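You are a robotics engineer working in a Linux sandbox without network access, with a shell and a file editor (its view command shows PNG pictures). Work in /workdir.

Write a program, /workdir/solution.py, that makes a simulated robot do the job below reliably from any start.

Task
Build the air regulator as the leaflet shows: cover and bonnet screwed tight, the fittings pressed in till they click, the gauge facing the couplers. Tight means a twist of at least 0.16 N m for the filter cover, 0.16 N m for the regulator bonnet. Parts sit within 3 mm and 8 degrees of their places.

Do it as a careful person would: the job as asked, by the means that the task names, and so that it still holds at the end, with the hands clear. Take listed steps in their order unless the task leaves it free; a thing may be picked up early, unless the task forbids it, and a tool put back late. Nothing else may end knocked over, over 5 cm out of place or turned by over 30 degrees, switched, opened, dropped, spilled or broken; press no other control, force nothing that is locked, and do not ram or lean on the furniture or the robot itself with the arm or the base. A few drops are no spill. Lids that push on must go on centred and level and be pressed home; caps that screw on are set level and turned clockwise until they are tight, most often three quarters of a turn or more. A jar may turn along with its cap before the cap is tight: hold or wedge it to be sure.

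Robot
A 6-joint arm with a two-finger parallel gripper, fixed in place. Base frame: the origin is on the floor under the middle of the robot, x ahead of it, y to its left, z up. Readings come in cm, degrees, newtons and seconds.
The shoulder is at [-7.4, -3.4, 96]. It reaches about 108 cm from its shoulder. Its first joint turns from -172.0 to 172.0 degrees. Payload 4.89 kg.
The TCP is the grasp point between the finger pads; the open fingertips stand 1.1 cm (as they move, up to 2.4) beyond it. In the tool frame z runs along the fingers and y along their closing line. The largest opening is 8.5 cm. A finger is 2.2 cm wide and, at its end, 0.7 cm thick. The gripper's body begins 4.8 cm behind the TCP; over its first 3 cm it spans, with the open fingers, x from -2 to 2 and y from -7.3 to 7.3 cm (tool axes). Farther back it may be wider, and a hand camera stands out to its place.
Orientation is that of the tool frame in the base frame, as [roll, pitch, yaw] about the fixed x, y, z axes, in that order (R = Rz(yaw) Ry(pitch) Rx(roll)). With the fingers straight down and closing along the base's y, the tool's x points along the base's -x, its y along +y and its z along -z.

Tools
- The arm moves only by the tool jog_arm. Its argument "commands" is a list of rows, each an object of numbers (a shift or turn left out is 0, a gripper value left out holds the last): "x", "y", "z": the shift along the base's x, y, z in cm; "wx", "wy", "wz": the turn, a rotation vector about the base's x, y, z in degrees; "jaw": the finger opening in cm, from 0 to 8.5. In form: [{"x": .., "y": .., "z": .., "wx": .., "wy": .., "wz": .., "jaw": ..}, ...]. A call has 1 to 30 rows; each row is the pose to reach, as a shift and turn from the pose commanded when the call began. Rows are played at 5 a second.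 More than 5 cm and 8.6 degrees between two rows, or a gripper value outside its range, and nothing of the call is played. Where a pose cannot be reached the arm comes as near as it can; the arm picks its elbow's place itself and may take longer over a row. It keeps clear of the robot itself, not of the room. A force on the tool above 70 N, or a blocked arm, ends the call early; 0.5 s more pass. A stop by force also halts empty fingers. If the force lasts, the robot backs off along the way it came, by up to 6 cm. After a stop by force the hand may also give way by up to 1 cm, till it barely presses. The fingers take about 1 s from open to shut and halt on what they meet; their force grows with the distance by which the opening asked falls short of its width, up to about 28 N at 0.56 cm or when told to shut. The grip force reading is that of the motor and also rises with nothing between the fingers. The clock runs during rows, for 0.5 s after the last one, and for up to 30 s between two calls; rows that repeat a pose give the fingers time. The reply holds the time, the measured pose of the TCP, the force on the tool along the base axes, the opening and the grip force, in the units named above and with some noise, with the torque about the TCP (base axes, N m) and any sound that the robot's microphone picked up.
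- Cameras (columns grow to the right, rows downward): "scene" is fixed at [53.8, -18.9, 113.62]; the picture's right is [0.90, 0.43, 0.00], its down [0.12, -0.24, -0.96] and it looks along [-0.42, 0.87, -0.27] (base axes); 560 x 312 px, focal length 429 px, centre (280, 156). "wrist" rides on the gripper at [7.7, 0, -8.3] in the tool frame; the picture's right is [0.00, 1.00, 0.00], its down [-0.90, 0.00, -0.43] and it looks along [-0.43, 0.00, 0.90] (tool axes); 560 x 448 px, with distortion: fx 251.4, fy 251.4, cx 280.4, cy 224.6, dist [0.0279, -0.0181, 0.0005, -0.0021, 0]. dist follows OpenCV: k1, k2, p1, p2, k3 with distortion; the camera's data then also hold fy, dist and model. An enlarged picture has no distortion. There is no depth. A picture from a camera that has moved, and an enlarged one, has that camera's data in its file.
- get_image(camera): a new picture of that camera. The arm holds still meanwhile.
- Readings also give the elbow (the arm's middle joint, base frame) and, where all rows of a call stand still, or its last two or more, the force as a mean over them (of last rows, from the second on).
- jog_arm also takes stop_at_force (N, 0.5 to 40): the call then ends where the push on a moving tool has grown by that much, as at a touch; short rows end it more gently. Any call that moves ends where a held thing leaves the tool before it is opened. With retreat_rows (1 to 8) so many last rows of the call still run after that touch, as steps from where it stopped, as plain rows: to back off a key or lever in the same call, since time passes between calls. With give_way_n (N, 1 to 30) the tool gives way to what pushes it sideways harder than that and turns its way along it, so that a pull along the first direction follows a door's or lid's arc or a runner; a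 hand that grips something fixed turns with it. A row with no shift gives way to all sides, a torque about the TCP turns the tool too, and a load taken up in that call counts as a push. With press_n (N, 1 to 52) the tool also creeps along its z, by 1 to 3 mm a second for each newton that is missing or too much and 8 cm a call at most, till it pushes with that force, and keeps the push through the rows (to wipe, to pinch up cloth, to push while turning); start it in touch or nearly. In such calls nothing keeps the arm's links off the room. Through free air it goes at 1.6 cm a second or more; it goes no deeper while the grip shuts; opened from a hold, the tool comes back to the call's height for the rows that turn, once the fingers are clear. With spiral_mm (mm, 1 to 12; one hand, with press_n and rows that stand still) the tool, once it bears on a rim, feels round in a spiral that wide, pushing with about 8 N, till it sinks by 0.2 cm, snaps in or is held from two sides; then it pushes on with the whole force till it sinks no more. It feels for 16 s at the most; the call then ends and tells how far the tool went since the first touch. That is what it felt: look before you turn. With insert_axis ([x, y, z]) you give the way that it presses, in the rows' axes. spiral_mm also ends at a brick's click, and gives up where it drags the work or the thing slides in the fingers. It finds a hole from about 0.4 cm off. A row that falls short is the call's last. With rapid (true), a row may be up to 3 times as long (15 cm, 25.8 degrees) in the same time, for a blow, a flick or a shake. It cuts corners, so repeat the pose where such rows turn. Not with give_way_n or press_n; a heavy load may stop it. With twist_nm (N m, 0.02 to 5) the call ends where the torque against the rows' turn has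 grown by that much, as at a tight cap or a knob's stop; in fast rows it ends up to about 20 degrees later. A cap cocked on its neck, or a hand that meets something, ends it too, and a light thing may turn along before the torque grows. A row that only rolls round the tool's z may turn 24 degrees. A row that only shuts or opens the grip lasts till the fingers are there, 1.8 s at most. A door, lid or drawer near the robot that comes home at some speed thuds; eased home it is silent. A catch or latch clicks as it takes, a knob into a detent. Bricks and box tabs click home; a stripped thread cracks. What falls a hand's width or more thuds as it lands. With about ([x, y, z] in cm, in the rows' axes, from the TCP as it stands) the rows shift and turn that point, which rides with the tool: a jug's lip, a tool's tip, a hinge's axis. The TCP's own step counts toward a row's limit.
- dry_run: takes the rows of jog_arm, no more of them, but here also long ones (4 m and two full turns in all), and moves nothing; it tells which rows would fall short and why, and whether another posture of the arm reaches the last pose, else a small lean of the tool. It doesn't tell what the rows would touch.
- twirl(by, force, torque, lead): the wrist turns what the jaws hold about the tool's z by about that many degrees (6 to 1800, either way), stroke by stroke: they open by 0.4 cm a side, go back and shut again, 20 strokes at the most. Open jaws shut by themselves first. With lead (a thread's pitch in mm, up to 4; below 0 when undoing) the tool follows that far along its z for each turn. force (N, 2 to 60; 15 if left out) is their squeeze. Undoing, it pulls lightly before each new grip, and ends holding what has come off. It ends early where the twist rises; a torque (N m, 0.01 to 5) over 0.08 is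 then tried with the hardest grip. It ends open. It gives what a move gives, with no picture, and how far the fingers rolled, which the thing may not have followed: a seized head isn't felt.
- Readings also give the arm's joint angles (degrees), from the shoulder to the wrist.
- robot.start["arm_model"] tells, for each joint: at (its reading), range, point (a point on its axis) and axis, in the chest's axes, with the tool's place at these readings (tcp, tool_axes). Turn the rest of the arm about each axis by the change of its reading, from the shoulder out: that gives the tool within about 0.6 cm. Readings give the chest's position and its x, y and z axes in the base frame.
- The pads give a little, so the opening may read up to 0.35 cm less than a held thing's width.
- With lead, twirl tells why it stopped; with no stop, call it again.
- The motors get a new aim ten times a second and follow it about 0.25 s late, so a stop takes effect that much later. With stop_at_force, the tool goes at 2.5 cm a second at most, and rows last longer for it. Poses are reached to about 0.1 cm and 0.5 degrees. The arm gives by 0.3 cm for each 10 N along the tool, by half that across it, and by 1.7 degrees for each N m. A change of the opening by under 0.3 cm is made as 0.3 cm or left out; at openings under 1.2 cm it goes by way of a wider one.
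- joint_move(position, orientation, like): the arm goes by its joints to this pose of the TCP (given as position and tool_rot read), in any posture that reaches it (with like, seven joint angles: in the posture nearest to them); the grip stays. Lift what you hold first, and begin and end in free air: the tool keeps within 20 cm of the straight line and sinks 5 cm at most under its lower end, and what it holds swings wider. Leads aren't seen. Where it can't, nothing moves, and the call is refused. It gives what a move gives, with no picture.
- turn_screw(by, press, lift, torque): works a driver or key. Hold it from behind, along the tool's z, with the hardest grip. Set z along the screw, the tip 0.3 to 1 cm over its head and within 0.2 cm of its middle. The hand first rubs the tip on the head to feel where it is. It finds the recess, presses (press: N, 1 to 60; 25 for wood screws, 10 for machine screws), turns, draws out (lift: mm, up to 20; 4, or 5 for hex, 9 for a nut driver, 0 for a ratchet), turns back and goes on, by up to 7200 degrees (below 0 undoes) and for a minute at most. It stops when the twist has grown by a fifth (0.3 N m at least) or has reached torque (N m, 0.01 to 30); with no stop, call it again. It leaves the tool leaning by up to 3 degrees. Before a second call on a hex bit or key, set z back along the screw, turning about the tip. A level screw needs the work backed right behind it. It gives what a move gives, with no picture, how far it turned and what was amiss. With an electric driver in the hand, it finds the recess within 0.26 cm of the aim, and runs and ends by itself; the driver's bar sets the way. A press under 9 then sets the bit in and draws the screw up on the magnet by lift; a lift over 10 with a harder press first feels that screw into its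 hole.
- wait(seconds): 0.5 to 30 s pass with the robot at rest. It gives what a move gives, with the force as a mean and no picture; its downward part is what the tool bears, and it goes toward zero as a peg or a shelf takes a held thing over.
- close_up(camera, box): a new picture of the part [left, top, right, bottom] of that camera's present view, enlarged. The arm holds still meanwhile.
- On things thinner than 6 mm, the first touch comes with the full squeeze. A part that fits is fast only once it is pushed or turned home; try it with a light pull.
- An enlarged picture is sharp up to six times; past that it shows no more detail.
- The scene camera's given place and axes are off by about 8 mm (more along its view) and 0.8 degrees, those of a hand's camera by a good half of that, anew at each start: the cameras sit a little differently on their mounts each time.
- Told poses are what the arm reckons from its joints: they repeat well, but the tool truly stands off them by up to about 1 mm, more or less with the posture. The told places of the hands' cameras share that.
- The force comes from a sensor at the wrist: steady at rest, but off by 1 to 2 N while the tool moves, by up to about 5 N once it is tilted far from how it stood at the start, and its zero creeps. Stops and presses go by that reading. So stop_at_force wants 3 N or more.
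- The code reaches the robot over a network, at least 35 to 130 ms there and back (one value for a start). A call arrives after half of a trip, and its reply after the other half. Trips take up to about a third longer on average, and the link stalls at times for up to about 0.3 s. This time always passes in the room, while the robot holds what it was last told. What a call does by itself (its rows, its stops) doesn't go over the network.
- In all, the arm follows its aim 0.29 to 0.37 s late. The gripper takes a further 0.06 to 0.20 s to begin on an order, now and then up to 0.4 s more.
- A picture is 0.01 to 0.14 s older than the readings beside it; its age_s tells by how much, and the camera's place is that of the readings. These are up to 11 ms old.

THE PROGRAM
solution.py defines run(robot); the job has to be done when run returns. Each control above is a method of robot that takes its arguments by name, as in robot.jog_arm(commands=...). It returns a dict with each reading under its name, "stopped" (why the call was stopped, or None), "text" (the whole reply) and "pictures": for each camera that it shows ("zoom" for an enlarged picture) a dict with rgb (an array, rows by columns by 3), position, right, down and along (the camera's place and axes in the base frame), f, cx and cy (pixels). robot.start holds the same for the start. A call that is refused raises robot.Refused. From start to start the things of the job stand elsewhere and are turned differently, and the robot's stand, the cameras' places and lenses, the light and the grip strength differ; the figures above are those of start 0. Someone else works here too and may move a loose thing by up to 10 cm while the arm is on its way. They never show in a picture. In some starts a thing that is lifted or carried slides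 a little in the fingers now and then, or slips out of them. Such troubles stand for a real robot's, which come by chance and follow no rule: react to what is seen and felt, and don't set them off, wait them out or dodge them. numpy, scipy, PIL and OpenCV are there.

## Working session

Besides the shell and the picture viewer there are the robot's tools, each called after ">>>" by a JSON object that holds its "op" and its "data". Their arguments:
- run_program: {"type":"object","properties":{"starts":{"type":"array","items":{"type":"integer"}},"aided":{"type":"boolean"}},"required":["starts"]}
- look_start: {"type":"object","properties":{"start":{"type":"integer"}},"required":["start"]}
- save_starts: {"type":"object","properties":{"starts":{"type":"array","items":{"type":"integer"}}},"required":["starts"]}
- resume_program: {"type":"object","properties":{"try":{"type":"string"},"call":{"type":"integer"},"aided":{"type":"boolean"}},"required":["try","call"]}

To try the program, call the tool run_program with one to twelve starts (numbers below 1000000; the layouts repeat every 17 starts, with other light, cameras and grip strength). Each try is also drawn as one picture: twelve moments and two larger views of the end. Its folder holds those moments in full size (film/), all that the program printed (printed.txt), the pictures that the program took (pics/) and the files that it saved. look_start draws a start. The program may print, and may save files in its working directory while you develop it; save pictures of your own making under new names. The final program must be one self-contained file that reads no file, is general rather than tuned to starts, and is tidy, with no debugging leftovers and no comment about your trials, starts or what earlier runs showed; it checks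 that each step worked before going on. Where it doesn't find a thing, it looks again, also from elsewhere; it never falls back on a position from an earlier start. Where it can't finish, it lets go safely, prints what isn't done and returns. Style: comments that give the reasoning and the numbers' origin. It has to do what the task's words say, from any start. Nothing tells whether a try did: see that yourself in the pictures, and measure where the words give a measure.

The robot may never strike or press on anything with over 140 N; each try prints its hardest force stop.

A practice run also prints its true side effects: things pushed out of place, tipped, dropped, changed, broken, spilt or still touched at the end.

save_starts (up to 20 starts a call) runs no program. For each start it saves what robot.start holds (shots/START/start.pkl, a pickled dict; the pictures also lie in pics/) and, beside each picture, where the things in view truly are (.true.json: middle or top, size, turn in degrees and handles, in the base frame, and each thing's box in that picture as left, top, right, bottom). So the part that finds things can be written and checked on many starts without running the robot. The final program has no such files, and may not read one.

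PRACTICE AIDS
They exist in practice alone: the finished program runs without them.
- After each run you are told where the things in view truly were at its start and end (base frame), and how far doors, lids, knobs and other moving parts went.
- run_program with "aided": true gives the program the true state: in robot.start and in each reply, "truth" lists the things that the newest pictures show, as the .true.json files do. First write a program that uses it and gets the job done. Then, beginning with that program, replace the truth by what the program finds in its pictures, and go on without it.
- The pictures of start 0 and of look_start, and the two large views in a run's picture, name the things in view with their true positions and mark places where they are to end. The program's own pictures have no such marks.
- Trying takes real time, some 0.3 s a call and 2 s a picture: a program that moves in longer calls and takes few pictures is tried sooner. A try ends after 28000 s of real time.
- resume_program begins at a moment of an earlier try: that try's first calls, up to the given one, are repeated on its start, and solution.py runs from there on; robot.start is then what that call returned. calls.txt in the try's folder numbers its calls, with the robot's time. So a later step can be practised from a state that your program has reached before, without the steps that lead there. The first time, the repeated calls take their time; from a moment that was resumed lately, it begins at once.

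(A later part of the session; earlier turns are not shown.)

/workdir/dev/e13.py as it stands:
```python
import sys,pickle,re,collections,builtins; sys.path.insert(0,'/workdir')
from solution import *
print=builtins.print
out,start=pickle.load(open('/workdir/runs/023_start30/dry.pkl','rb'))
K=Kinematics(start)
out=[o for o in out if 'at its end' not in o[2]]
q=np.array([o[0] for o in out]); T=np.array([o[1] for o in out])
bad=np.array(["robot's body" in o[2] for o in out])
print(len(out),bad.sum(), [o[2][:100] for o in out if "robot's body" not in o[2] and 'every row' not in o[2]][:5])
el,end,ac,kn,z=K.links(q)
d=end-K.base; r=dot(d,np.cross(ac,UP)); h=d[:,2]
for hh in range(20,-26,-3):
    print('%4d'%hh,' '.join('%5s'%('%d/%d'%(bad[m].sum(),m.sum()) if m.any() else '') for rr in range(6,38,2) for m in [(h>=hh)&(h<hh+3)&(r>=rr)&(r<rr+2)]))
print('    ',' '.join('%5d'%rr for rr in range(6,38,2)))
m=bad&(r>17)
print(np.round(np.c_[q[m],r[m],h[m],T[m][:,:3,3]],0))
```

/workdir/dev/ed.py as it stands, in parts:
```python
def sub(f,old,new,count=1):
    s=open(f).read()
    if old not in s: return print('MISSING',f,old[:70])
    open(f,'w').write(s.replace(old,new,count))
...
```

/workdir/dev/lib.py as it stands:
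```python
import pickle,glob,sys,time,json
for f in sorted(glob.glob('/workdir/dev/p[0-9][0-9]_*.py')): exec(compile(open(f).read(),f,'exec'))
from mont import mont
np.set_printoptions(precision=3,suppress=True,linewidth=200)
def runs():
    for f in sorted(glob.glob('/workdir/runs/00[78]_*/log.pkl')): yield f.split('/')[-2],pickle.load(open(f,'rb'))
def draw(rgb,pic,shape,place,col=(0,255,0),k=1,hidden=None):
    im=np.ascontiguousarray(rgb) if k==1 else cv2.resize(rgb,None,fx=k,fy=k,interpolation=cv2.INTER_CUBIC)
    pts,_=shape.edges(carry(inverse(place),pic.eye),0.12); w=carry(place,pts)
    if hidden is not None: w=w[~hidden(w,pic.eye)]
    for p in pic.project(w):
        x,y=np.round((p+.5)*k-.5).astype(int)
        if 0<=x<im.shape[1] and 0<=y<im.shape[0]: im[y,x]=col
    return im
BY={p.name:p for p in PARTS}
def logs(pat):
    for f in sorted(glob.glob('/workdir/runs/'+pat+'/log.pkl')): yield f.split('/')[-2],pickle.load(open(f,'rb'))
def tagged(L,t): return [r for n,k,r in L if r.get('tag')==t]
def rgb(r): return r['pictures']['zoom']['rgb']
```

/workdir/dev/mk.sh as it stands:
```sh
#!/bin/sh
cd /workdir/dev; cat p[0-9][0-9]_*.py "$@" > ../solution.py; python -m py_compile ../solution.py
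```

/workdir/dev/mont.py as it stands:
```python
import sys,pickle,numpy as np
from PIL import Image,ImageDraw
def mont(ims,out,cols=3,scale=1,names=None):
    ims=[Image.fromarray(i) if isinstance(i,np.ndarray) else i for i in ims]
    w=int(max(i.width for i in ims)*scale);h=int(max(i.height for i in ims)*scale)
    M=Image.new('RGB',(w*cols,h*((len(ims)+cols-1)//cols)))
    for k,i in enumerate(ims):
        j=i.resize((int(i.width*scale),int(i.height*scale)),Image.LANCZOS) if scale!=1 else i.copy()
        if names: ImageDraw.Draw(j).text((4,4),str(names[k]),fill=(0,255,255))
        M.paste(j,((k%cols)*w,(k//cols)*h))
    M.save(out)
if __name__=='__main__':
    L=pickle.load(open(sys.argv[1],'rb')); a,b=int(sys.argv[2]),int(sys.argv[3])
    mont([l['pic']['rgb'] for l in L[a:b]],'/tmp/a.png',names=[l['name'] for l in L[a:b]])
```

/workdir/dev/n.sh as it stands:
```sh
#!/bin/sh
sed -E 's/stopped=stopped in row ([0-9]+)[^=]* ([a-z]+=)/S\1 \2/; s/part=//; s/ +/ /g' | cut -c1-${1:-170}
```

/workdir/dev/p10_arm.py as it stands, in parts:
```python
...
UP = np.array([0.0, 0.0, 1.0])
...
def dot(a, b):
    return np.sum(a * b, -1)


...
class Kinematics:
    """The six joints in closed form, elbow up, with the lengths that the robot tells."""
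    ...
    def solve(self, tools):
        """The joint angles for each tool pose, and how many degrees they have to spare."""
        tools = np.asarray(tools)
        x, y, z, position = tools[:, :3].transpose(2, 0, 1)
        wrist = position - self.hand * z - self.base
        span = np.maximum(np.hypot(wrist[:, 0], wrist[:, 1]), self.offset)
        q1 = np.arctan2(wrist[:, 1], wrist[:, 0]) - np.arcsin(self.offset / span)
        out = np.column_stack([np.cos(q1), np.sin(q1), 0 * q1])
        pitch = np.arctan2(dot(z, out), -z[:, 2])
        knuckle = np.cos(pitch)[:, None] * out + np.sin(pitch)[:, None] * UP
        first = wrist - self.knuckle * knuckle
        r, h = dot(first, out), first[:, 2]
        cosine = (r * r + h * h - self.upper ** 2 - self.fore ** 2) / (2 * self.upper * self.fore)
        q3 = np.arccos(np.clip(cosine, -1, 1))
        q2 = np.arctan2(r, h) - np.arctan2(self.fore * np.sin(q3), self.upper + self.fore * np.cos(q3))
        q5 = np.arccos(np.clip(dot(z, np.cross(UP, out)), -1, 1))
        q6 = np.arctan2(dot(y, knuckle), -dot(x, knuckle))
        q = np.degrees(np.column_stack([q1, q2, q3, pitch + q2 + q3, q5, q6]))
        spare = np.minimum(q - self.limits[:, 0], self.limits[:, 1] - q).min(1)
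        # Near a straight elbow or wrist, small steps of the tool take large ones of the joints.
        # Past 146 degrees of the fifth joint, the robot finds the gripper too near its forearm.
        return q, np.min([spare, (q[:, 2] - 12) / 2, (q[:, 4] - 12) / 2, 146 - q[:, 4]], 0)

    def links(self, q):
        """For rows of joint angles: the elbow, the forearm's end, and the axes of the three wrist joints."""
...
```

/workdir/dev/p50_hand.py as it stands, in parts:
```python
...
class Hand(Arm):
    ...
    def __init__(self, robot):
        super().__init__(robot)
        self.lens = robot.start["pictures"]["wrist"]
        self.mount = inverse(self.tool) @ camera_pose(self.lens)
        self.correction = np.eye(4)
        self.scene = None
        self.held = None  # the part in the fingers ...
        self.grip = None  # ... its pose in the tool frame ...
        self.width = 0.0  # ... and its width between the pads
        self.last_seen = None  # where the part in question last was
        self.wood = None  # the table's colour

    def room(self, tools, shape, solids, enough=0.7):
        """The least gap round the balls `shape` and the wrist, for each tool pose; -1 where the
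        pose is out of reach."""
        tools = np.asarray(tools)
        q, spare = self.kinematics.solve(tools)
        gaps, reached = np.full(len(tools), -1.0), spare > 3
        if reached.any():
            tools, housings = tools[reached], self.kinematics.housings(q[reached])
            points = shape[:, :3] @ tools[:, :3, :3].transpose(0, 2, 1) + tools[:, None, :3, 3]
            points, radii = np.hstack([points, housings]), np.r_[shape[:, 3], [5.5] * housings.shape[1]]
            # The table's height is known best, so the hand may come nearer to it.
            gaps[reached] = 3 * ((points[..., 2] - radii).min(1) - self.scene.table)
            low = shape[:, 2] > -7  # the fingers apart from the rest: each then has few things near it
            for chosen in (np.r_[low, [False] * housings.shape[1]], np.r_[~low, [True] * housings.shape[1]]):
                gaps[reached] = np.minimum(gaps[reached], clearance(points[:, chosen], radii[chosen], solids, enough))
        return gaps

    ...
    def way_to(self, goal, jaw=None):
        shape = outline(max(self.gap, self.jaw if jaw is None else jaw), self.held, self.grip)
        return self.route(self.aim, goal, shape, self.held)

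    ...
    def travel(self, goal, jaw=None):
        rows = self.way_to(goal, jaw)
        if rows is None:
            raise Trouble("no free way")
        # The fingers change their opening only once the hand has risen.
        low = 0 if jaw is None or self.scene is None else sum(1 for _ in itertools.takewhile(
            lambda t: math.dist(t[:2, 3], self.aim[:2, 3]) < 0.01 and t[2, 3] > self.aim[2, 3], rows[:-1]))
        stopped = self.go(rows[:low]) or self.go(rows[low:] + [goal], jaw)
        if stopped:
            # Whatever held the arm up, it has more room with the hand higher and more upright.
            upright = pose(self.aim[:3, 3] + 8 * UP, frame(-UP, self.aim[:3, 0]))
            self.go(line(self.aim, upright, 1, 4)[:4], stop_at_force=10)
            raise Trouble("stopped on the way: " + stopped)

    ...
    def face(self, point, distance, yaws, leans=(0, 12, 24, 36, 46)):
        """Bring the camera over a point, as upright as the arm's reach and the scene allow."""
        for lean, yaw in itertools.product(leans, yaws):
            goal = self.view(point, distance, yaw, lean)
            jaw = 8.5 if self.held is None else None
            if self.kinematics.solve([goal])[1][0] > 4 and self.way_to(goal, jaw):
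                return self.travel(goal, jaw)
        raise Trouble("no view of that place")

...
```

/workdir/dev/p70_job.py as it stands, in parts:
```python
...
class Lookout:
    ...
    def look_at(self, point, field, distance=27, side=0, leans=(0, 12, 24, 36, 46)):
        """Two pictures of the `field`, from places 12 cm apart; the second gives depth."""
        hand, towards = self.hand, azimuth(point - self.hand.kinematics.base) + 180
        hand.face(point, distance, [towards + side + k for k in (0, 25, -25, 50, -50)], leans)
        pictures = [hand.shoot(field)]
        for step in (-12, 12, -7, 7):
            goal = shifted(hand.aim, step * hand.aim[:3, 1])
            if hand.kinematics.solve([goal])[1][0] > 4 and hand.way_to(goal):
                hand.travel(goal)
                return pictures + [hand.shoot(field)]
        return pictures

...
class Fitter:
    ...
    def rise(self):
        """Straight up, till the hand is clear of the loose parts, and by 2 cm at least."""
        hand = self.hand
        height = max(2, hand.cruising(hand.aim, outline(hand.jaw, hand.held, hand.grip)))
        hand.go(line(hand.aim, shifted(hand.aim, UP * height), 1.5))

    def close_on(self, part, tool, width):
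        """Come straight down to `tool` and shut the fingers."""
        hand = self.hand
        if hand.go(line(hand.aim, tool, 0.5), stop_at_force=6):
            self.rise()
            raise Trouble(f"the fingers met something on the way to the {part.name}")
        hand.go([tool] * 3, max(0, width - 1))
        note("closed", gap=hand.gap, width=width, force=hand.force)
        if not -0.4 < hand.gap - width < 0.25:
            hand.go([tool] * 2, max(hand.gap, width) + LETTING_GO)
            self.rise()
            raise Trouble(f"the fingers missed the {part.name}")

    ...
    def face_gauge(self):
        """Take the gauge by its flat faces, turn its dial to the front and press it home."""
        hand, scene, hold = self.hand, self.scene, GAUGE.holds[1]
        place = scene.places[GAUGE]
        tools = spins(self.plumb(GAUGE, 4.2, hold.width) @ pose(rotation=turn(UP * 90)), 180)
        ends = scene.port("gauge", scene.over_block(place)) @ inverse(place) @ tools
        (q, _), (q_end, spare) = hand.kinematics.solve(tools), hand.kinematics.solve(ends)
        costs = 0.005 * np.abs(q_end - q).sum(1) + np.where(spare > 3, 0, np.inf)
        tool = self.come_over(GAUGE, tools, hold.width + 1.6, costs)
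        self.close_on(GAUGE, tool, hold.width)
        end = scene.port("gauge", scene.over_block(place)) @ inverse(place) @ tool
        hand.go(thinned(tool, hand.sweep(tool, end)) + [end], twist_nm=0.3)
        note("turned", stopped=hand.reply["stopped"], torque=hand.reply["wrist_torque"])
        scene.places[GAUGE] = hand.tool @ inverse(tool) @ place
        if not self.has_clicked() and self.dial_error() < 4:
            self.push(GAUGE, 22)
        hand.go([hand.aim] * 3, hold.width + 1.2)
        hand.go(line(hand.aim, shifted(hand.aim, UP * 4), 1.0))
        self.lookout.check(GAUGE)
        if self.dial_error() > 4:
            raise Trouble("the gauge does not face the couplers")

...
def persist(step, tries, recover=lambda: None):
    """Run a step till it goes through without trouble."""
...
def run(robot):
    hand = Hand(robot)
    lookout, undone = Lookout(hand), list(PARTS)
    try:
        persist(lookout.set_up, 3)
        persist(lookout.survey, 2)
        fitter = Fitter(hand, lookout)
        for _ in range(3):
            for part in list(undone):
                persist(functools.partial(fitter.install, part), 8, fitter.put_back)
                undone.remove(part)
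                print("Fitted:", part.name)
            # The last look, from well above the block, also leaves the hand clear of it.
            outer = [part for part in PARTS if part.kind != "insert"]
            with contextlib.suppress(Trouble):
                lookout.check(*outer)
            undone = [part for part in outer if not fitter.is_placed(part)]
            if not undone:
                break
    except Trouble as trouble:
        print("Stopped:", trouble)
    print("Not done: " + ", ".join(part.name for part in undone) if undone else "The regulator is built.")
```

```bash
cd /workdir/dev; cat >> e13.py <<'E'
print('q3\\q2')
for a in range(160,124,-3):
    print('%4d'%a,' '.join('%5s'%('%d/%d'%(bad[m].sum(),m.sum()) if m.any() else '') for rr in range(-40,80,8) for m in [(q[:,2]>=a)&(q[:,2]<a+3)&(q[:,1]>=rr)&(q[:,1]<rr+8)]))
print('    ',' '.join('%5d'%rr for rr in range(-40,80,8)))
for i in np.nonzero(bad&(r>17))[0][:21]: print(out[i][2][:130])
E
python e13.py | tail -36
```

```text
 [  66.   55.  150.  247.  136.  139.   18.  -11.   25.   32.   79.]]
q3\q2
 160   3/3         5/5   1/1   1/2   5/6   2/2   3/3   1/4   3/4   3/3   1/1                  
 157  5/13   1/5         4/8  1/11   0/9  2/13  0/15   1/7   0/7  4/10   5/6   1/1         1/1
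 154   4/8   2/8  4/16   1/9   0/6   0/8  0/13   0/8  0/11   0/9   0/5   0/4   2/2   1/1      
 151   2/4   0/8  4/11  0/12  0/13  0/18  0/15   0/6  0/17   0/9   0/7   1/8   4/4   2/2      
 148   3/9   0/7  4/16  1/17  0/11  0/10  0/14  0/10   0/7   0/9   0/4   2/4   0/3         1/1
 145   1/3   0/5  4/12  1/12  0/12  0/15  0/13  0/14   0/9  0/12   0/4   0/1   2/4            
 142   2/5   1/4   1/7   0/3  0/16  0/16  0/11   0/8  0/14   0/5   0/5   0/5   0/1   0/2      
 139   1/3   2/6   1/4  0/12  0/17  0/16  1/15  0/13   0/8   1/7   0/8   0/2   0/2            
 136   0/4   1/4   4/4  0/13  0/11   0/9  0/17  0/10  0/13   0/5   0/5   0/4   0/3   0/1      
 133   1/2   1/3   0/5  0/12  0/11  0/16  0/21  0/12  0/11   0/9   0/9   0/2   0/1            
 130   1/2   0/2   0/1   1/8  0/11  0/19   0/7  0/14  0/19   0/6   0/5   0/1   0/1            
 127               0/1   0/9  0/10  0/22  0/24  1/20  0/21  0/14   0/2   0/4                  
       -40   -32   -24   -16    -8     0     8    16    24    32    40    48    56    64    72
would fall short: row 10 (row 10: the arm would meet the robot's body; short by 2.5 cm and 0.0 degrees; no clear posture reaches t
would fall short: row 10 (row 10: the arm would meet the robot's body; short by 0.7 cm and 2.0 degrees; no clear posture reaches t
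would fall short: row 10 (row 10: the arm would meet the robot's body; short by 1.1 cm and 2.0 degrees; no clear posture reaches t
would fall short: row 8, 9, 10 (row 8: the arm would meet the robot's body; short by 0.4 cm and 1.0 degrees; no clear posture reac
would fall short: row 7, 8, 9, 10 (row 7: the arm would meet the robot's body; short by 2.0 cm and 0.0 degrees; another posture of
would fall short: row 10 (row 10: the arm would meet the robot's body; short by 1.5 cm and 2.0 degrees; no clear posture reaches t
would fall short: row 9, 10 (row 9: the arm would meet the robot's body; short by 2.0 cm and 1.0 degrees; no clear posture reaches
would fall short: row 10 (row 10: the arm would meet the robot's body; short by 2.9 cm and 2.0 degrees; no clear posture reaches t
would fall short: row 7, 8, 9, 10 (row 7: the arm would meet the robot's body; short by 1.5 cm and 0.0 degrees; no clear posture r
would fall short: row 6, 7, 8 (row 6: the arm would meet the robot's body; short by 2.6 cm and 115.0 degrees; another posture of t
would fall short: row 8, 9, 10 (row 8: the arm would meet the robot's body; short by 1.9 cm and 2.0 degrees; no clear posture reac
would fall short: row 10 (row 10: the arm would meet the robot's body; short by 0.5 cm and 1.0 degrees; another posture of the arm
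would fall short: row 10 (row 10: the arm would meet the robot's body; short by 1.3 cm and 4.0 degrees; no clear posture reaches t
would fall short: row 9, 10 (row 9: the arm would meet the robot's body; short by 1.2 cm and 1.0 degrees; no clear posture reaches
would fall short: row 10 (row 10: the arm would meet the robot's body; short by 3.4 cm and 1.0 degrees; no clear posture reaches t
would fall short: row 10 (row 10: the arm would meet the robot's body; short by 0.9 cm and 1.0 degrees; no clear posture reaches t
would fall short: row 10 (row 10: the arm would meet the robot's body; short by 3.0 cm and 0.0 degrees; no clear posture reaches t
would fall short: row 10 (row 10: the arm would meet the robot's body; short by 1.4 cm and 3.0 degrees; no clear posture reaches t
would fall short: row 10 (row 10: the arm would meet the robot's body; short by 1.8 cm and 2.0 degrees; no clear posture reaches t
would fall short: row 10 (row 10: the arm would meet the robot's body; short by 3.3 cm and 3.0 degrees; no clear posture reaches t
would fall short: row 10 (row 10: the arm would meet the robot's body; short by 0.5 cm and 1.0 degrees; no clear posture reaches t
```

```bash
cd /workdir/dev; cat >> e13.py <<'E'
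print('----')
m=(q[:,1]<-6)&(r>15)
o=np.argsort(q[m][:,1])
np.set_printoptions(linewidth=200,suppress=True)
wr=T[:,:3,3]-K.hand*T[:,:3,2]-K.base
rt=dot(T[:,:3,3]-K.base,np.cross(ac,UP))
for row in np.c_[bad,q,r,h,rt,T[:,2,3]][m][o]:
    if row[0] or row[2]<-15: print(np.round(row).astype(int))
E
python e13.py | sed -n '/----/,$p'
```

```text
----
[  0   0 -33 133  79  72 -62  15  29  17 100]
[   0   13  -33  134   91   84 -165   15   28   21   98]
[  0  17 -31 140 118  48   7  15  24  28 104]
[  1  68 -30 142 147 104 -12  15  22  37 104]
[  0   5 -30 135 123  96 168  17  26  33 102]
[  0   1 -29 138 128 105  43  17  24  34 101]
[  0 -13 -28 130  67  49 -42  18  29  16 105]
[  0 -14 -28 126  82  67 -59  19  32  22 104]
[  0  25 -28 133  97 128 -64  18  27  25 103]
[  1  85 -28 139 127 113 163  17  23  32 100]
[  0  -6 -28 142  66  66 -35  16  22   6  96]
[   0   -8  -28  143   76   36 -139   16   21   15  100]
[  0   8 -27 137 101  69 -56  17  24  24  97]
[  0  -6 -27 137 105  74 -90  18  25  26  97]
[   0   24  -26  141   96   60 -121   17   22   19   94]
[  0  20 -25 136 129 107  71  19  25  35 102]
[   1   50  -25  136  104  126 -107   19   25   26  100]
[  1  52 -25 136 126  74  -9  19  24  34 100]
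[  1  39 -24 140 126 101 110  18  22  32  96]
[  0   7 -24 143 158  96 -46  17  20  40 104]
[  0  -4 -24 145 132 101 105  16  19  31  93]
[  0  18 -24 145 138 102 153  16  19  33  95]
[  1  71 -23 146 143 140 151  16  18  31 102]
[  0 -23 -23 147 128  70  70  16  17  27  91]
[  1  82 -23 147 139 134  87  16  17  30  99]
[  1  41 -23 136 112  66 -25  20  24  29  97]
[   0    1  -23  146  169  106 -119   16   18   40  105]
[  0 -15 -22 149  97  46 -64  15  16  15  92]
[  1  73 -22 148 156  92 -90  16  16  36  96]
[  0  28 -22 142 112 111 -70  18  20  24  92]
[  0  15 -21 136  77  68  59  20  23  14  95]
[  1  55 -20 145 132 130 -20  18  18  30  97]
[  1  87 -20 150 135 136  86  15  15  27  95]
[  0  -8 -20 151 175 117 157  15  14  37 102]
[  0  18 -20 151 148 104  34  15  14  32  91]
[  0  -3 -20 125 105 103 158  23  29  33 102]
[  0 -17 -20 150 171  60 -64  16  15  37 101]
[  0 -11 -20 146 152  87  72  17  17  37  96]
[  1  50 -19 142 141  84  64  19  19  36  96]
[  0  15 -19 149 149  65 -33  16  15  33  94]
[  1  58 -19 139 121 142  49  20  21  30 102]
[  0  26 -19 141  85  47 -36  19  19  17  95]
[  1  45 -19 146 157 110 140  18  17  38  98]
[   0    6  -19  150   97   58 -116   16   15   13   88]
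[  0   1 -19 150 114  81 153  16  14  18  85]
[   0    5  -19  145  126   99 -160   18   17   28   89]
[   0   22  -18  134  118   85 -135   22   23   33   95]
[  1  94 -18 138 143 132  41  21  21  37 105]
[   0   30  -18  146  154  134 -138   18   17   35  101]
[   0   13  -18  135  140  101 -106   22   23   40  101]
[  0  32 -18 135  94  92 -93  22  23  21  92]
[  0  25 -18 140 135  95 -50  20  20  35  94]
[   0   -5  -18  147  111   28 -113   17   16   23   98]
[  1  52 -18 146 153 124  -3  18  16  35  98]
[  0  -3 -18 148 145  47  23  17  15  31  97]
[  0  19 -18 148 134  86 -39  17  15  29  88]
[  1 100 -18 138 135 135 154  21  21  35 103]
[  0   0 -18 131  78  51 141  23  25  21 100]
[   0    2  -18  145  149  120 -161   18   17   36   97]
[  0 -24 -17 141 159  75 -59  20  19  41 101]
[  0  13 -17 148 141  56   2  17  15  31  93]
[  0  31 -17 150 168  63  86  16  14  37  98]
[  1  94 -17 150 179 126  23  16  14  37 103]
[  0   6 -17 144 149  97  48  19  17  37  94]
[  0  61 -17 134 135  86  63  23  23  39  98]
[  0  12 -17 152 123  37  38  15  13  22  92]
[  0 -25 -16 146 153  33   9  18  16  32 104]
[  0 -10 -16 148 121  59 -28  17  15  23  88]
[  0  33 -16 128  88 116 168  25  26  25  98]
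[  0  59 -16 132 147 101 123  23  24  44 104]
[  1  77 -16 131 134  91 118  24  24  41 100]
[   0  -12  -16  138  120   82 -130   21   20   30   91]
[  0 -16 -16 149 142 100  44  17  14  30  88]
[  0 -14 -16 150 180 106 -36  16  14  40 100]
[  0   9 -16 143 131 134 167  20  17  31  96]
[  0   0 -15 148 133 102 -66  18  15  28  87]
[  0  29 -15 148 136  89 -44  17  14  29  86]
[  0  67 -15 152 144 117 158  16  12  28  88]
[  1  91 -13 147 151 117 159  19  14  35  92]
[  1  96  -8 150 188 118  19  18  11  40 100]
```

```bash
cd /workdir/dev; cat > e14.py <<'E'
from lib import *
Q=[]
for f in sorted(glob.glob('/workdir/runs/02[02]_*/log2.pkl')+glob.glob('/workdir/runs/016_*/log2.pkl')):
    d=pickle.load(open(f,'rb')); K=Kinematics(d['start'])
    q=np.array([r['joint angles'] for n,k,r in d['log'] if r.get('joint angles') is not None])[:,[0,1,3,4,5,6]]
    el,end,ac,kn,z=K.links(q); dd=end-K.base; r=dot(dd,np.cross(ac,UP)); h=dd[:,2]
    i=q[:,1].argmin(); j=r.argmin()
    short=sum('out of reach' in r_.get('text','') for n,k,r_ in d['log'])
    print(f.split('/')[-2],'q1',q[:,0].min(),q[:,0].max(),'min q2',q[i,:3],'q2 (q1>35)',q[q[:,0]>35,1].min(),'max q3',q[:,2].max(),'min r %.1f h %.1f'%(r[j],h[j]),'min h %.1f'%h.min(),short)
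E
python e14.py
```

```text
016_start17 q1 28.8 92.2 min q2 [ 28.9  -9.2 106.1] q2 (q1>35) 7.0 max q3 122.2 min r 32.1 h 37.2 min h -1.6 0
016_start18 q1 -38.1 49.8 min q2 [-28.6 -10.8 107.6] q2 (q1>35) 11.7 max q3 151.8 min r 20.0 h -2.3 min h -13.9 0
016_start20 q1 22.0 87.0 min q2 [ 24.8  -4.3 101.8] q2 (q1>35) 9.0 max q3 120.8 min r 35.7 h 37.3 min h -2.6 0
016_start21 q1 8.9 90.6 min q2 [ 42.4  -4.8 125.5] q2 (q1>35) -4.8 max q3 144.4 min r 24.8 h 10.0 min h -13.7 0
016_start22 q1 2.3 78.0 min q2 [46.2  0.6 97.3] q2 (q1>35) 0.6 max q3 135.5 min r 31.0 h 8.4 min h -13.7 0
016_start23 q1 3.4 77.4 min q2 [45.9  0.5 97.4] q2 (q1>35) 0.5 max q3 135.0 min r 31.3 h 5.1 min h -12.6 0
016_start24 q1 -32.7 49.8 min q2 [-32.7 -18.5 113.2] q2 (q1>35) 11.6 max q3 151.2 min r 20.5 h 7.4 min h -8.5 0
016_start25 q1 10.9 83.9 min q2 [ 10.9  -6.3 103.7] q2 (q1>35) -3.5 max q3 143.9 min r 25.4 h 4.3 min h -12.5 0
020_start26 q1 16.5 86.8 min q2 [ 16.5  -7.9 105.1] q2 (q1>35) -5.6 max q3 144.3 min r 25.2 h -4.3 min h -12.7 0
020_start27 q1 15.5 86.8 min q2 [ 16.3  -8.2 105.4] q2 (q1>35) -1.7 max q3 139.3 min r 28.1 h 10.8 min h -11.0 8
020_start28 q1 15.9 88.2 min q2 [24.7 -1.9 99.7] q2 (q1>35) 1.5 max q3 136.4 min r 30.1 h 11.3 min h -13.7 0
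020_start29 q1 0.4 86.7 min q2 [ 23.2 -16.5 120.4] q2 (q1>35) -3.5 max q3 140.0 min r 25.7 h 11.4 min h -13.1 0
022_start30 q1 -11.2 80.0 min q2 [ 14.  -10.9 131.8] q2 (q1>35) -6.2 max q3 160.0 min r 13.7 h 5.0 min h -13.7 8
022_start31 q1 12.5 81.9 min q2 [21.7  5.7 91.7] q2 (q1>35) 11.6 max q3 141.5 min r 26.9 h -9.2 min h -13.3 0
```

```bash
cd /workdir/dev; cat ed.py; cat e12.py; cat > /tmp/e.py <<'E'
from ed import *
sub('p10_arm.py','''        spare = np.minimum(q - self.limits[:, 0], self.limits[:, 1] - q).min(1)
        # Near a straight elbow or wrist, small steps of the tool take large ones of the joints.
        # Past 146 degrees of the fifth joint, the robot finds the gripper too near its forearm.
        return q, np.min([spare, (q[:, 2] - 12) / 2, (q[:, 4] - 12) / 2, 146 - q[:, 4]], 0)
''','''        spares = [np.minimum(q - self.limits[:, 0], self.limits[:, 1] - q).min(1)]
        # Near a straight elbow or wrist, small steps of the tool take large ones of the joints.
        spares += [(q[:, 2] - 12) / 2, (q[:, 4] - 12) / 2]
        # The robot keeps its gripper off its forearm, its wrist off its pedestal and its elbow
        # off its back; these are the bounds that dry_run gives for that.
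        spares += [146 - q[:, 4], 1.5 * (r - 15.5 - 0.7 * np.maximum(-6 - h, 0)),
                   q[:, 1] + 12 + 0.6 * np.maximum(50 - q[:, 0], 0)]
        return q, np.min(spares, 0)
''')
sub('p50_hand.py','''        self.wood = None  # the table's colour

''','''        self.wood = None  # the table's colour
        self.stops = []  # the tool poses at which something has held the arm up

    def reaches(self, tools):
        """Which tool poses lie well within reach, and not where the arm has twice been held up."""
        tools, stops = np.asarray(tools), np.reshape(self.stops, (-1, 4, 4))
        distances = np.linalg.norm(tools[:, None, :3, 3] - stops[:, :3, 3], axis=-1)
        cosines = (np.einsum("aij,bij->ab", tools[:, :3, :3], stops[:, :3, :3]) - 1) / 2
        near = (distances < 4) & (cosines > math.cos(math.radians(20)))
        return (self.kinematics.solve(tools)[1] > 3) & (near.sum(1) < 2)

''')
sub('p50_hand.py','''        q, spare = self.kinematics.solve(tools)
        gaps, reached = np.full(len(tools), -1.0), spare > 3
        if reached.any():
            tools, housings = tools[reached], self.kinematics.housings(q[reached])
''','''        gaps, reached = np.full(len(tools), -1.0), self.reaches(tools)
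        if reached.any():
            tools = tools[reached]
            housings = self.kinematics.housings(self.kinematics.solve(tools)[0])
''')
sub('p50_hand.py','''        if stopped:
            # Whatever''','''        if stopped:
            self.stops.append(self.tool)
            # Whatever''')
sub('p50_hand.py','''if self.kinematics.solve([goal])[1][0] > 4 and self.way_to(goal, jaw):''','''if self.reaches([goal])[0] and self.way_to(goal, jaw):''')
sub('p70_job.py','''if hand.kinematics.solve([goal])[1][0] > 4 and hand.way_to(goal):''','''if hand.reaches([goal])[0] and hand.way_to(goal):''')
sub('p70_job.py','''stop_at_force=6):
            self.rise()
''','''stop_at_force=6):
            hand.stops.append(hand.tool)
            self.rise()
''')
sub('p70_job.py','''        (q, _), (q_end, spare) = hand.kinematics.solve(tools), hand.kinematics.solve(ends)
        costs = 0.005 * np.abs(q_end - q).sum(1) + np.where(spare > 3, 0, np.inf)
''','''        (q, _), (q_end, _) = hand.kinematics.solve(tools), hand.kinematics.solve(ends)
        costs = 0.005 * np.abs(q_end - q).sum(1) + np.where(hand.reaches(ends), 0, np.inf)
''')
sub('p70_job.py','''                persist(functools.partial(fitter.install, part), 8, fitter.put_back)
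''','''                hand.stops.clear()
                persist(functools.partial(fitter.install, part), 10, fitter.put_back)
''')
E
python /tmp/e.py
```

```text
def sub(f,old,new,count=1):
    s=open(f).read()
    if old not in s: return print('MISSING',f,old[:70])
    open(f,'w').write(s.replace(old,new,count))
def between(f,a,b,new):
    s=open(f).read()
    if a not in s or (b and b not in s[s.index(a):]): return print('MISSING',f,a[:50],b)
    i=s.index(a); j=s.index(b,i) if b else len(s); open(f,'w').write(s[:i]+new+s[j:])
from lib import *
class R:
    def __init__(s,st): s.start=st
D=pickle.load(open('scenes.pkl','rb'))
for name in sorted(D)[int(sys.argv[1]):int(sys.argv[2])]:
    start,B,sur,pl=D[name]
    H=Hand(R(start)); S=H.scene=Scene(B); S.surroundings=[Solid(*x) for x in sur]; S.places={BY[k]:v for k,v in pl.items()}
    print(name)
    for part in PARTS:
        t0=time.time(); c=carry(S.places[part],part.middle)
        H.aim=H.view(carry(B,(0,0,0)),30,azimuth(c)+180,10)
        P=Planner(H,part); pk=P.picks(S.places[part]); sc,g=P.direct(pk); t1=time.time()
        s='  %-17s picks %4d'%(part.name,len(pk))
        if g: s+=' direct %.2f lean %3d bite %.1f play %.2f port %.2f'%(sc,g.lean,g.bite,(g.opening-g.width)/2,P.port_merit(g))
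        if sc<2.2 and pk:
            s2,g2,goal=P.detour(pk); s+=' | detour %.2f'%s2
            if g2: s+=' first %.2f lean %d to %s up %.0f'%(g2.score,g2.lean,carry(inverse(B)@goal,part.middle)[:2].round(),goal[2,2])
        if sc<2.6: print(s,'(%.1f %.1f)'%(t1-t0,time.time()-t1))
        S.places[part]=S.port(part.port,part.seat); S.fitted.add(part)Traceback (most recent call last):
  File "/tmp/e.py", line 1, in <module>
    from ed import *
ModuleNotFoundError: No module named 'ed'
```

```bash
cd /workdir/dev; PYTHONPATH=. python /tmp/e.py; ./mk.sh x3.py; (python e12.py 0 5 > /tmp/o1 &  python e12.py 5 10 > /tmp/o2; wait); cat /tmp/o1 /tmp/o2
```

```text
013_start3
  hose nipple       picks  203 | detour 2.42 first 1.84 lean 0 to [-15. -15.] up 0 (1.2 2.3)
  red coupler       picks  158 | detour 2.68 first 2.21 lean 10 to [-15.  12.] up 0 (0.5 6.9)
014_start10
  safety valve      picks   29 | detour 2.78 first 1.04 lean 0 to [ 21. -18.] up -0 (0.3 2.9)
  hose nipple       picks  174 | detour 2.42 first 1.84 lean 0 to [-12.  15.] up 0 (0.9 2.2)
  yellow coupler    picks  283 direct 2.34 lean  25 bite 1.6 play 0.55 port 0.66 (2.4 0.0)
  red coupler       picks  335 direct 2.52 lean  45 bite 1.1 play 0.55 port 0.98 (3.6 0.0)
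014_start11
  hose nipple       picks   34 | detour 2.42 first 1.83 lean -10 to [-30. -15.] up 0 (0.2 2.0)
  yellow coupler    picks   95 | detour 2.99 first 1.81 lean 25 to [21. 12.] up 0 (0.8 8.1)
014_start13
  filter cover      picks  304 | detour 3.18 first 2.21 lean 0 to [-30.  18.] up 0 (0.9 18.2)
  hose nipple       picks   16 | detour 2.59 first 1.06 lean 0 to [-18.  12.] up 0 (0.2 1.6)
  blue coupler      picks  245 | detour 3.13 first 2.21 lean 10 to [ 21. -18.] up 0 (0.8 6.2)
014_start15
  filter cover      picks  395 | detour 3.18 first 2.21 lean 0 to [-21.   3.] up 0 (1.5 13.1)
  safety valve      picks   47 | detour 2.78 first 1.60 lean 30 to [-15. -18.] up -0 (0.5 3.2)
  hose nipple       picks    4 | detour 2.34 first 0.75 lean -15 to [-30. -18.] up 0 (0.2 1.7)
  red coupler       picks  137 direct 2.60 lean  50 bite 1.4 play 0.55 port 0.93 (3.4 0.0)
014_start16
  hose nipple       picks   40 direct 2.37 lean -20 bite 1.2 play 0.55 port 0.70 (0.9 0.0)
  red coupler       picks  293 direct 2.59 lean  25 bite 2.2 play 0.55 port 0.41 (3.9 0.0)
014_start2
  hose nipple       picks  191 direct 2.54 lean -20 bite 1.2 play 0.55 port 0.87 (3.0 0.0)
  red coupler       picks  187 | detour 2.68 first 2.21 lean -10 to [-12.  15.] up 0 (0.7 6.7)
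014_start4
  safety valve      picks   82 direct 2.00 lean -15 bite 1.2 play 0.55 port 0.70 | detour 2.78 first 2.00 lean 10 to [ 3. 15.] up -0 (1.5 3.4)
  hose nipple       picks   85 | detour 2.42 first 1.84 lean 5 to [-18.  15.] up 0 (0.3 2.2)
  yellow coupler    picks  218 | detour 2.99 first 2.21 lean 10 to [-30. -15.] up 0 (1.1 7.5)
  red coupler       picks  214 | detour 2.68 first 2.21 lean 10 to [ 3. 15.] up 0 (1.1 6.5)
014_start6
  hose nipple       picks  186 direct 2.54 lean -20 bite 1.2 play 0.55 port 0.87 (1.5 0.0)
  red coupler       picks   12 | detour 2.68 first 1.06 lean 0 to [-15. -15.] up 0 (0.5 5.7)
```

>>> {"op": "run_program", "data": {"starts": [30,32,33,34,35,36,37,38], "aided": true}}

```text
start 30: the program ran to its end; ended at 875 s after 373 calls; force stops 0; side effects: none; picture: runs/024_start30/film.png
truly, at the start (base frame, cm): filter element middle [40.1, 71.8, 76.0], turned -152.0 degrees; valve plunger middle [39.6, 62.2, 76.5], turned -32.0 degrees; coil spring middle [35.6, 37.1, 75.5], turned -50.0 degrees; hose nipple middle [19.0, 70.9, 74.9], turned -31.0 degrees; red coupler middle [20.3, 38.7, 75.1], turned 173.0 degrees; yellow coupler middle [7.8, 45.2, 75.1], turned 149.0 degrees; blue coupler middle [35.3, 20.3, 75.1], turned 73.0 degrees; safety valve middle [40.3, 28.5, 74.9], turned -96.0 degrees; pressure gauge middle [66.5, 30.0, 75.1], turned 40.0 degrees; filter cover middle [32.0, 86.1, 76.1], turned -1.0 degrees; regulator bonnet middle [59.1, 35.4, 75.9], turned -19.0 degrees; regulator block middle [36.1, 50.2, 75.9], turned -45.0 degrees; wooden stand middle [50.6, 32.9, 75.1], turned -45.0 degrees; wooden stand middle [18.7, 64.7, 75.1], turned -45.0 degrees; leaflet middle [60.1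, 73.9, 87.3], turned -45.0 degrees
truly, at the end (base frame, cm): hose nipple middle [28.0, 53.8, 77.9], turned 156.0 degrees; red coupler middle [30.9, 50.9, 78.0], turned 167.0 degrees; yellow coupler middle [33.8, 48.0, 78.0], turned -162.0 degrees; blue coupler middle [36.7, 45.0, 78.0], turned 174.0 degrees; safety valve middle [39.6, 42.1, 78.3], turned -57.0 degrees; pressure gauge middle [42.5, 46.5, 78.9], turned -46.0 degrees; filter cover middle [32.7, 56.5, 79.5], turned 164.0 degrees; regulator bonnet middle [37.6, 51.5, 80.0], turned -32.0 degrees; wooden stand middle [50.6, 32.9, 75.1], turned -45.0 degrees; regulator block middle [36.0, 50.1, 75.9], turned -45.0 degrees; leaflet middle [60.1, 73.9, 87.3], turned -45.0 degrees; wooden stand middle [18.7, 64.7, 75.1], turned -45.0 degrees
373 The regulator is built.
cpu 105 calls 373

start 32: the program ran to its end; ended at 545 s after 210 calls; force stops 0; side effects: none; picture: runs/024_start32/film.png
truly, at the start (base frame, cm): filter element middle [48.0, 83.1, 76.0], turned -54.0 degrees; valve plunger middle [61.7, 53.2, 76.5], turned 146.0 degrees; coil spring middle [72.3, 56.4, 75.5], turned -2.0 degrees; hose nipple middle [8.6, 79.7, 74.9], turned -93.0 degrees; red coupler middle [35.5, 87.5, 75.1], turned 16.0 degrees; yellow coupler middle [37.0, 51.2, 75.1], turned 55.0 degrees; blue coupler middle [60.7, 62.0, 75.1], turned -15.0 degrees; safety valve middle [40.8, 79.5, 74.9], turned 81.0 degrees; pressure gauge middle [54.5, 68.7, 75.1], turned -135.0 degrees; filter cover middle [3.8, 82.3, 76.1], turned -104.0 degrees; regulator bonnet middle [71.9, 45.9, 75.9], turned 137.0 degrees; wooden stand middle [54.1, 50.6, 75.1], turned -45.0 degrees
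truly, at the end (base frame, cm): valve plunger middle [61.7, 53.2, 76.5], turned 146.0 degrees; coil spring middle [72.3, 56.4, 75.5], turned -2.0 degrees; hose nipple middle [8.6, 79.7, 74.9], turned -93.0 degrees; red coupler middle [35.5, 87.5, 75.1], turned 16.0 degrees; yellow coupler middle [37.0, 51.2, 75.1], turned 55.0 degrees; blue coupler middle [60.7, 62.0, 75.1], turned -15.0 degrees; safety valve middle [40.8, 79.5, 74.9], turned 81.0 degrees; pressure gauge middle [54.5, 68.7, 75.1], turned -135.0 degrees; filter cover middle [37.0, 74.5, 79.5], turned -29.0 degrees; regulator bonnet middle [71.9, 45.9, 75.9], turned 137.0 degrees; wooden stand middle [54.1, 50.6, 75.1], turned -45.0 degrees; regulator block middle [37.1, 67.4, 75.9], turned -72.0 degrees; leaflet middle [71.1, 84.5, 87.3], turned -51.0 degrees; wooden stand middle [16.3, 80.8, 75.1], turned -26.0 degrees
93 Trouble: the filter cover is not down on its seat
106 Trouble: the filter cover is not down on its seat
119 Trouble: the filter cover is not down on its seat
132 Trouble: the filter cover is not down on its seat
145 Trouble: the filter cover is not down on its seat
158 Trouble: the filter cover is not down on its seat
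171 Trouble: the filter cover is not down on its seat
184 Trouble: the filter cover is not down on its seat
197 Trouble: the filter cover is not down on its seat
210 Trouble: the filter cover is not down on its seat
210 Stopped: the filter cover is not down on its seat
210 Not done: filter cover, valve plunger, coil spring, regulator bonnet, pressure gauge, safety valve, hose nipple, blue coupler, yellow coupler, red coupler
cpu 59 calls 210

start 33: the program ran to its end; ended at 1061 s after 461 calls; force stops 0; side effects: none; picture: runs/024_start33/film.png
truly, at the start (base frame, cm): filter element middle [45.7, 69.0, 76.0], turned 144.0 degrees; valve plunger middle [20.1, 50.4, 76.5], turned 146.0 degrees; coil spring middle [32.1, 75.1, 75.5], turned -93.0 degrees; hose nipple middle [17.3, 96.7, 74.9], turned -91.0 degrees; red coupler middle [7.2, 71.7, 75.1], turned 17.0 degrees; yellow coupler middle [27.7, 83.7, 75.1], turned -17.0 degrees; blue coupler middle [61.9, 60.7, 75.1], turned -57.0 degrees; safety valve middle [45.2, 58.3, 74.9], turned 167.0 degrees; pressure gauge middle [47.4, 36.3, 75.1], turned -39.0 degrees; filter cover middle [16.8, 61.4, 76.1], turned -74.0 degrees; regulator bonnet middle [51.9, 63.3, 75.9], turned -127.0 degrees; regulator block middle [25.5, 67.9, 75.9], turned -45.0 degrees; wooden stand middle [8.1, 82.4, 75.1], turned -45.0 degrees
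truly, at the end (base frame, cm): hose nipple middle [17.3, 71.7, 77.9], turned 146.0 degrees; red coupler middle [7.2, 71.7, 75.1], turned 17.0 degrees; yellow coupler middle [27.7, 83.7, 75.1], turned -17.0 degrees; blue coupler middle [25.3, 62.3, 78.0], turned -153.0 degrees; safety valve middle [28.0, 59.2, 78.3], turned -48.0 degrees; pressure gauge middle [31.3, 63.3, 78.9], turned -49.0 degrees; filter cover middle [22.2, 74.0, 79.5], turned -94.0 degrees; regulator bonnet middle [26.8, 68.7, 80.0], turned -117.0 degrees; leaflet middle [49.4, 92.1, 87.3], turned -43.0 degrees; regulator block middle [25.0, 67.4, 75.9], turned -49.0 degrees; wooden stand middle [8.1, 82.4, 75.1], turned -45.0 degrees; wooden stand middle [40.0, 50.6, 75.1], turned -45.0 degrees
77 Trouble: the filter cover does not go into its port
111 Trouble: the filter cover does not go into its port
145 Trouble: the filter cover does not go into its port
180 Trouble: the filter cover does not go into its port
214 Trouble: the filter cover does not go into its port
339 Trouble: the fingers missed the pressure gauge
461 Trouble: no free way
461 Trouble: no view of that place
461 Trouble: no view of that place
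461 Trouble: no view of that place
461 Trouble: no view of that place
461 Trouble: no view of that place
461 Trouble: no view of that place
461 Trouble: no view of that place
461 Trouble: no view of that place
461 Trouble: no view of that place
461 Stopped: no view of that place
461 Not done: yellow coupler, red coupler
cpu 158 calls 461

start 34: the program ran to its end; ended at 993 s after 415 calls; force stops 0; side effects: none; picture: runs/024_start34/film.png
truly, at the start (base frame, cm): filter element middle [35.2, 72.1, 76.0], turned 110.0 degrees; valve plunger middle [32.9, 65.3, 76.5], turned 16.0 degrees; coil spring middle [41.6, 71.1, 75.5], turned -76.0 degrees; hose nipple middle [9.4, 70.8, 74.9], turned -164.0 degrees; red coupler middle [13.7, 76.9, 75.1], turned 119.0 degrees; yellow coupler middle [-0.3, 71.5, 75.1], turned 148.0 degrees; blue coupler middle [5.5, 58.8, 75.1], turned 26.0 degrees; safety valve middle [26.1, 73.7, 74.9], turned -106.0 degrees; pressure gauge middle [21.1, 48.5, 75.1], turned -109.0 degrees; filter cover middle [22.7, 87.4, 76.1], turned 0.0 degrees; regulator bonnet middle [47.1, 54.2, 75.9], turned -6.0 degrees; regulator block middle [21.9, 64.3, 75.9], turned -45.0 degrees; wooden stand middle [4.6, 78.8, 75.1], turned -45.0 degrees; wooden stand middle [36.4, 47.0, 75.1], turned -45.0 degrees
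truly, at the end (base frame, cm): hose nipple middle [14.0, 68.0, 77.9], turned 176.0 degrees; red coupler middle [16.9, 65.1, 78.0], turned 153.0 degrees; yellow coupler middle [19.7, 62.2, 78.0], turned -151.0 degrees; blue coupler middle [22.6, 59.2, 78.0], turned -151.0 degrees; safety valve middle [25.5, 56.3, 78.3], turned 41.0 degrees; pressure gauge middle [28.5, 60.6, 78.9], turned -46.0 degrees; filter cover middle [18.7, 70.7, 79.5], turned -5.0 degrees; regulator bonnet middle [23.6, 65.6, 80.0], turned -13.0 degrees; regulator block middle [22.0, 64.3, 75.9], turned -46.0 degrees; wooden stand middle [36.4, 47.0, 75.1], turned -45.0 degrees; leaflet middle [40.7, 91.4, 87.3], turned -45.0 degrees; wooden stand middle [4.6, 78.8, 75.1], turned -45.0 degrees
195 Trouble: the pressure gauge does not go into its port
415 The regulator is built.
cpu 110 calls 415

start 35: the program ran to its end; ended at 1111 s after 502 calls; force stops 0; side effects: none; picture: runs/024_start35/film.png
truly, at the start (base frame, cm): filter element middle [44.8, 53.5, 76.0], turned 35.0 degrees; valve plunger middle [79.0, 7.5, 76.5], turned 119.0 degrees; coil spring middle [51.8, 4.2, 75.5], turned -79.0 degrees; hose nipple middle [64.3, 58.7, 74.9], turned -84.0 degrees; red coupler middle [74.1, 44.8, 75.1], turned 137.0 degrees; yellow coupler middle [71.1, 28.3, 75.1], turned -60.0 degrees; blue coupler middle [69.8, -4.6, 75.1], turned -92.0 degrees; safety valve middle [48.1, 10.9, 74.9], turned 153.0 degrees; pressure gauge middle [76.4, 17.3, 75.1], turned 111.0 degrees; filter cover middle [75.4, 36.5, 76.1], turned -116.0 degrees; regulator bonnet middle [45.7, -3.2, 75.9], turned 130.0 degrees; wooden stand middle [59.0, 2.5, 75.1], turned -90.0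 degrees; regulator block middle [61.0, 25.0, 75.9], turned -90.0 degrees
truly, at the end (base frame, cm): hose nipple middle [57.8, 33.5, 77.9], turned 104.0 degrees; red coupler middle [57.5, 29.4, 78.0], turned 173.0 degrees; yellow coupler middle [57.3, 25.3, 78.0], turned -171.0 degrees; blue coupler middle [57.0, 21.2, 78.0], turned 162.0 degrees; safety valve middle [56.8, 17.1, 78.3], turned -137.0 degrees; pressure gauge middle [62.0, 17.8, 78.9], turned -94.0 degrees; filter cover middle [62.9, 31.8, 79.5], turned 133.0 degrees; regulator bonnet middle [62.5, 24.8, 80.0], turned -122.0 degrees; wooden stand middle [59.0, 2.5, 75.1], turned -90.0 degrees; regulator block middle [60.4, 25.1, 75.9], turned -94.0 degrees; leaflet middle [96.0, 21.0, 87.3], turned -95.0 degrees; wooden stand middle [59.0, 47.5, 75.1], turned -90.0 degrees
169 Trouble: the fingers missed the pressure gauge
239 Trouble: the safety valve does not stay still over its port
257 Trouble: the safety valve slipped out of the fingers
295 Trouble: the safety valve does not stay still over its port
336 Trouble: the safety valve does not stay still over its port
502 The regulator is built.
cpu 114 calls 502

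start 36: the program ran to its end; ended at 780 s after 313 calls; force stops 0; side effects: none; picture: runs/024_start36/film.png
truly, at the start (base frame, cm): filter element middle [64.9, 12.1, 76.0], turned -52.0 degrees; valve plunger middle [63.1, -14.3, 76.5], turned -80.0 degrees; coil spring middle [62.5, -5.3, 75.5], turned -115.0 degrees; hose nipple middle [71.9, 9.9, 74.9], turned 118.0 degrees; red coupler middle [55.1, 47.7, 75.1], turned -72.0 degrees; yellow coupler middle [42.2, 21.5, 75.1], turned 73.0 degrees; blue coupler middle [70.2, -0.5, 75.1], turned 86.0 degrees; safety valve middle [46.9, -1.8, 74.9], turned 44.0 degrees; pressure gauge middle [54.8, -27.3, 75.1], turned -88.0 degrees; filter cover middle [34.4, 32.3, 76.1], turned 146.0 degrees; regulator bonnet middle [72.3, -28.7, 75.9], turned -157.0 degrees; wooden stand middle [54.0, -12.5, 75.1], turned -90.0 degrees; regulator block middle [56.0, 10.0, 75.9], turned -90.0 degrees; leaflet middle [88.6, -1.4, 87.3], turned -92.0 degrees
truly, at the end (base frame, cm): hose nipple middle [53.0, 18.2, 77.9], turned -114.0 degrees; red coupler middle [55.1, 47.7, 75.1], turned -72.0 degrees; yellow coupler middle [52.8, 10.0, 78.0], turned 157.0 degrees; blue coupler middle [52.8, 5.9, 78.0], turned 146.0 degrees; safety valve middle [52.7, 1.8, 78.3], turned 71.0 degrees; pressure gauge middle [57.9, 2.7, 78.9], turned -91.0 degrees; filter cover middle [58.2, 16.7, 79.5], turned -105.0 degrees; regulator bonnet middle [58.0, 9.7, 80.0], turned -170.0 degrees; wooden stand middle [54.0, 32.5, 75.1], turned -90.0 degrees; regulator block middle [55.9, 10.0, 75.9], turned -91.0 degrees
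202 Trouble: the fingers missed the safety valve
313 Trouble: no free way
313 Trouble: no view of that place
313 Trouble: no view of that place
313 Trouble: no view of that place
313 Trouble: no view of that place
313 Trouble: no view of that place
313 Trouble: no view of that place
313 Trouble: no view of that place
313 Trouble: no view of that place
313 Trouble: no view of that place
313 Stopped: no view of that place
313 Not done: red coupler
cpu 121 calls 313

start 37: the program ran to its end; ended at 640 s after 249 calls; force stops 0; side effects: none; picture: runs/024_start37/film.png
truly, at the start (base frame, cm): filter element middle [28.1, 97.2, 76.0], turned -69.0 degrees; valve plunger middle [36.6, 45.0, 76.5], turned -98.0 degrees; coil spring middle [37.8, 77.4, 75.5], turned 7.0 degrees; hose nipple middle [10.7, 66.1, 74.9], turned 21.0 degrees; red coupler middle [20.3, 89.1, 75.1], turned -117.0 degrees; yellow coupler middle [42.7, 63.6, 75.1], turned -116.0 degrees; blue coupler middle [49.6, 66.1, 75.1], turned 88.0 degrees; safety valve middle [66.5, 50.5, 74.9], turned -24.0 degrees; pressure gauge middle [53.6, 48.1, 75.1], turned 90.0 degrees; filter cover middle [29.5, 78.7, 76.1], turned 49.0 degrees; regulator bonnet middle [47.2, 56.3, 75.9], turned -20.0 degrees; wooden stand middle [11.7, 78.8, 75.1], turned -45.0 degrees; regulator block middle [29.0, 64.3, 75.9], turned -45.0 degrees
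truly, at the end (base frame, cm): hose nipple middle [20.9, 68.0, 78.0], turned 131.0 degrees; red coupler middle [20.3, 89.1, 75.1], turned -117.0 degrees; yellow coupler middle [42.7, 63.6, 75.1], turned -116.0 degrees; blue coupler middle [49.6, 66.1, 75.1], turned 88.0 degrees; safety valve middle [31.8, 55.7, 78.3], turned -36.0 degrees; pressure gauge middle [35.0, 59.9, 78.9], turned -49.0 degrees; filter cover middle [25.7, 70.4, 79.5], turned -1.0 degrees; regulator bonnet middle [30.4, 65.2, 80.0], turned -21.0 degrees; regulator block middle [28.6, 63.9, 75.9], turned -49.0 degrees; wooden stand middle [11.7, 78.8, 75.1], turned -45.0 degrees; wooden stand middle [43.5, 47.0, 75.1], turned -45.0 degrees; leaflet middle [55.1, 81.1, 87.3], turned -45.0 degrees
249 Trouble: no view of that place
249 Trouble: no view of that place
249 Trouble: no view of that place
249 Trouble: no view of that place
249 Trouble: no view of that place
249 Trouble: no view of that place
249 Trouble: no view of that place
249 Trouble: no view of that place
249 Trouble: no view of that place
249 Trouble: no view of that place
249 Stopped: no view of that place
249 Not done: hose nipple, blue coupler, yellow coupler, red coupler
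cpu 140 calls 249

start 38: the program ran to its end; ended at 921 s after 389 calls; force stops 0; side effects: none; picture: runs/024_start38/film.png
truly, at the start (base frame, cm): filter element middle [13.2, 95.1, 76.0], turned 8.0 degrees; valve plunger middle [28.6, 43.6, 76.5], turned 22.0 degrees; coil spring middle [50.7, 37.0, 75.5], turned -111.0 degrees; hose nipple middle [22.8, 90.6, 74.9], turned 29.0 degrees; red coupler middle [35.4, 80.5, 75.1], turned -172.0 degrees; yellow coupler middle [18.5, 84.2, 75.1], turned -137.0 degrees; blue coupler middle [48.5, 63.0, 75.1], turned -72.0 degrees; safety valve middle [38.3, 69.9, 74.9], turned 128.0 degrees; pressure gauge middle [41.7, 28.4, 75.1], turned 171.0 degrees; filter cover middle [6.1, 68.5, 76.1], turned 141.0 degrees; regulator bonnet middle [25.5, 34.7, 75.9], turned -50.0 degrees; wooden stand middle [43.5, 47.0, 75.1], turned -45.0 degrees; regulator block middle [29.0, 64.3, 75.9], turned -45.0 degrees
truly, at the end (base frame, cm): hose nipple middle [20.7, 68.2, 77.9], turned 130.0 degrees; red coupler middle [23.4, 65.1, 78.0], turned -166.0 degrees; yellow coupler middle [26.1, 62.0, 78.0], turned -147.0 degrees; blue coupler middle [28.7, 58.9, 78.0], turned -166.0 degrees; safety valve middle [31.4, 55.8, 78.3], turned -47.0 degrees; pressure gauge middle [34.7, 59.9, 78.9], turned -49.0 degrees; filter cover middle [25.6, 70.5, 79.5], turned 151.0 degrees; regulator bonnet middle [30.1, 65.2, 80.0], turned -106.0 degrees; regulator block middle [28.4, 64.0, 75.9], turned -49.0 degrees; wooden stand middle [43.5, 47.0, 75.1], turned -45.0 degrees; leaflet middle [50.0, 89.7, 87.3], turned -40.0 degrees; wooden stand middle [11.7, 78.8, 75.1], turned -45.0 degrees
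389 The regulator is built.
cpu 107 calls 389
```

```bash
cd /workdir; sed -n '/plan filter cover/,$p' runs/024_start32/notes.txt | dev/n.sh 200 | head -60
```

```text
(no output)
```

```bash
cd /workdir; sed -n '/plan filter cover/,/Fitted: filter cover/p' runs/024_start33/notes.txt | dev/n.sh 170 | head -48
```

```text
(no output)
```

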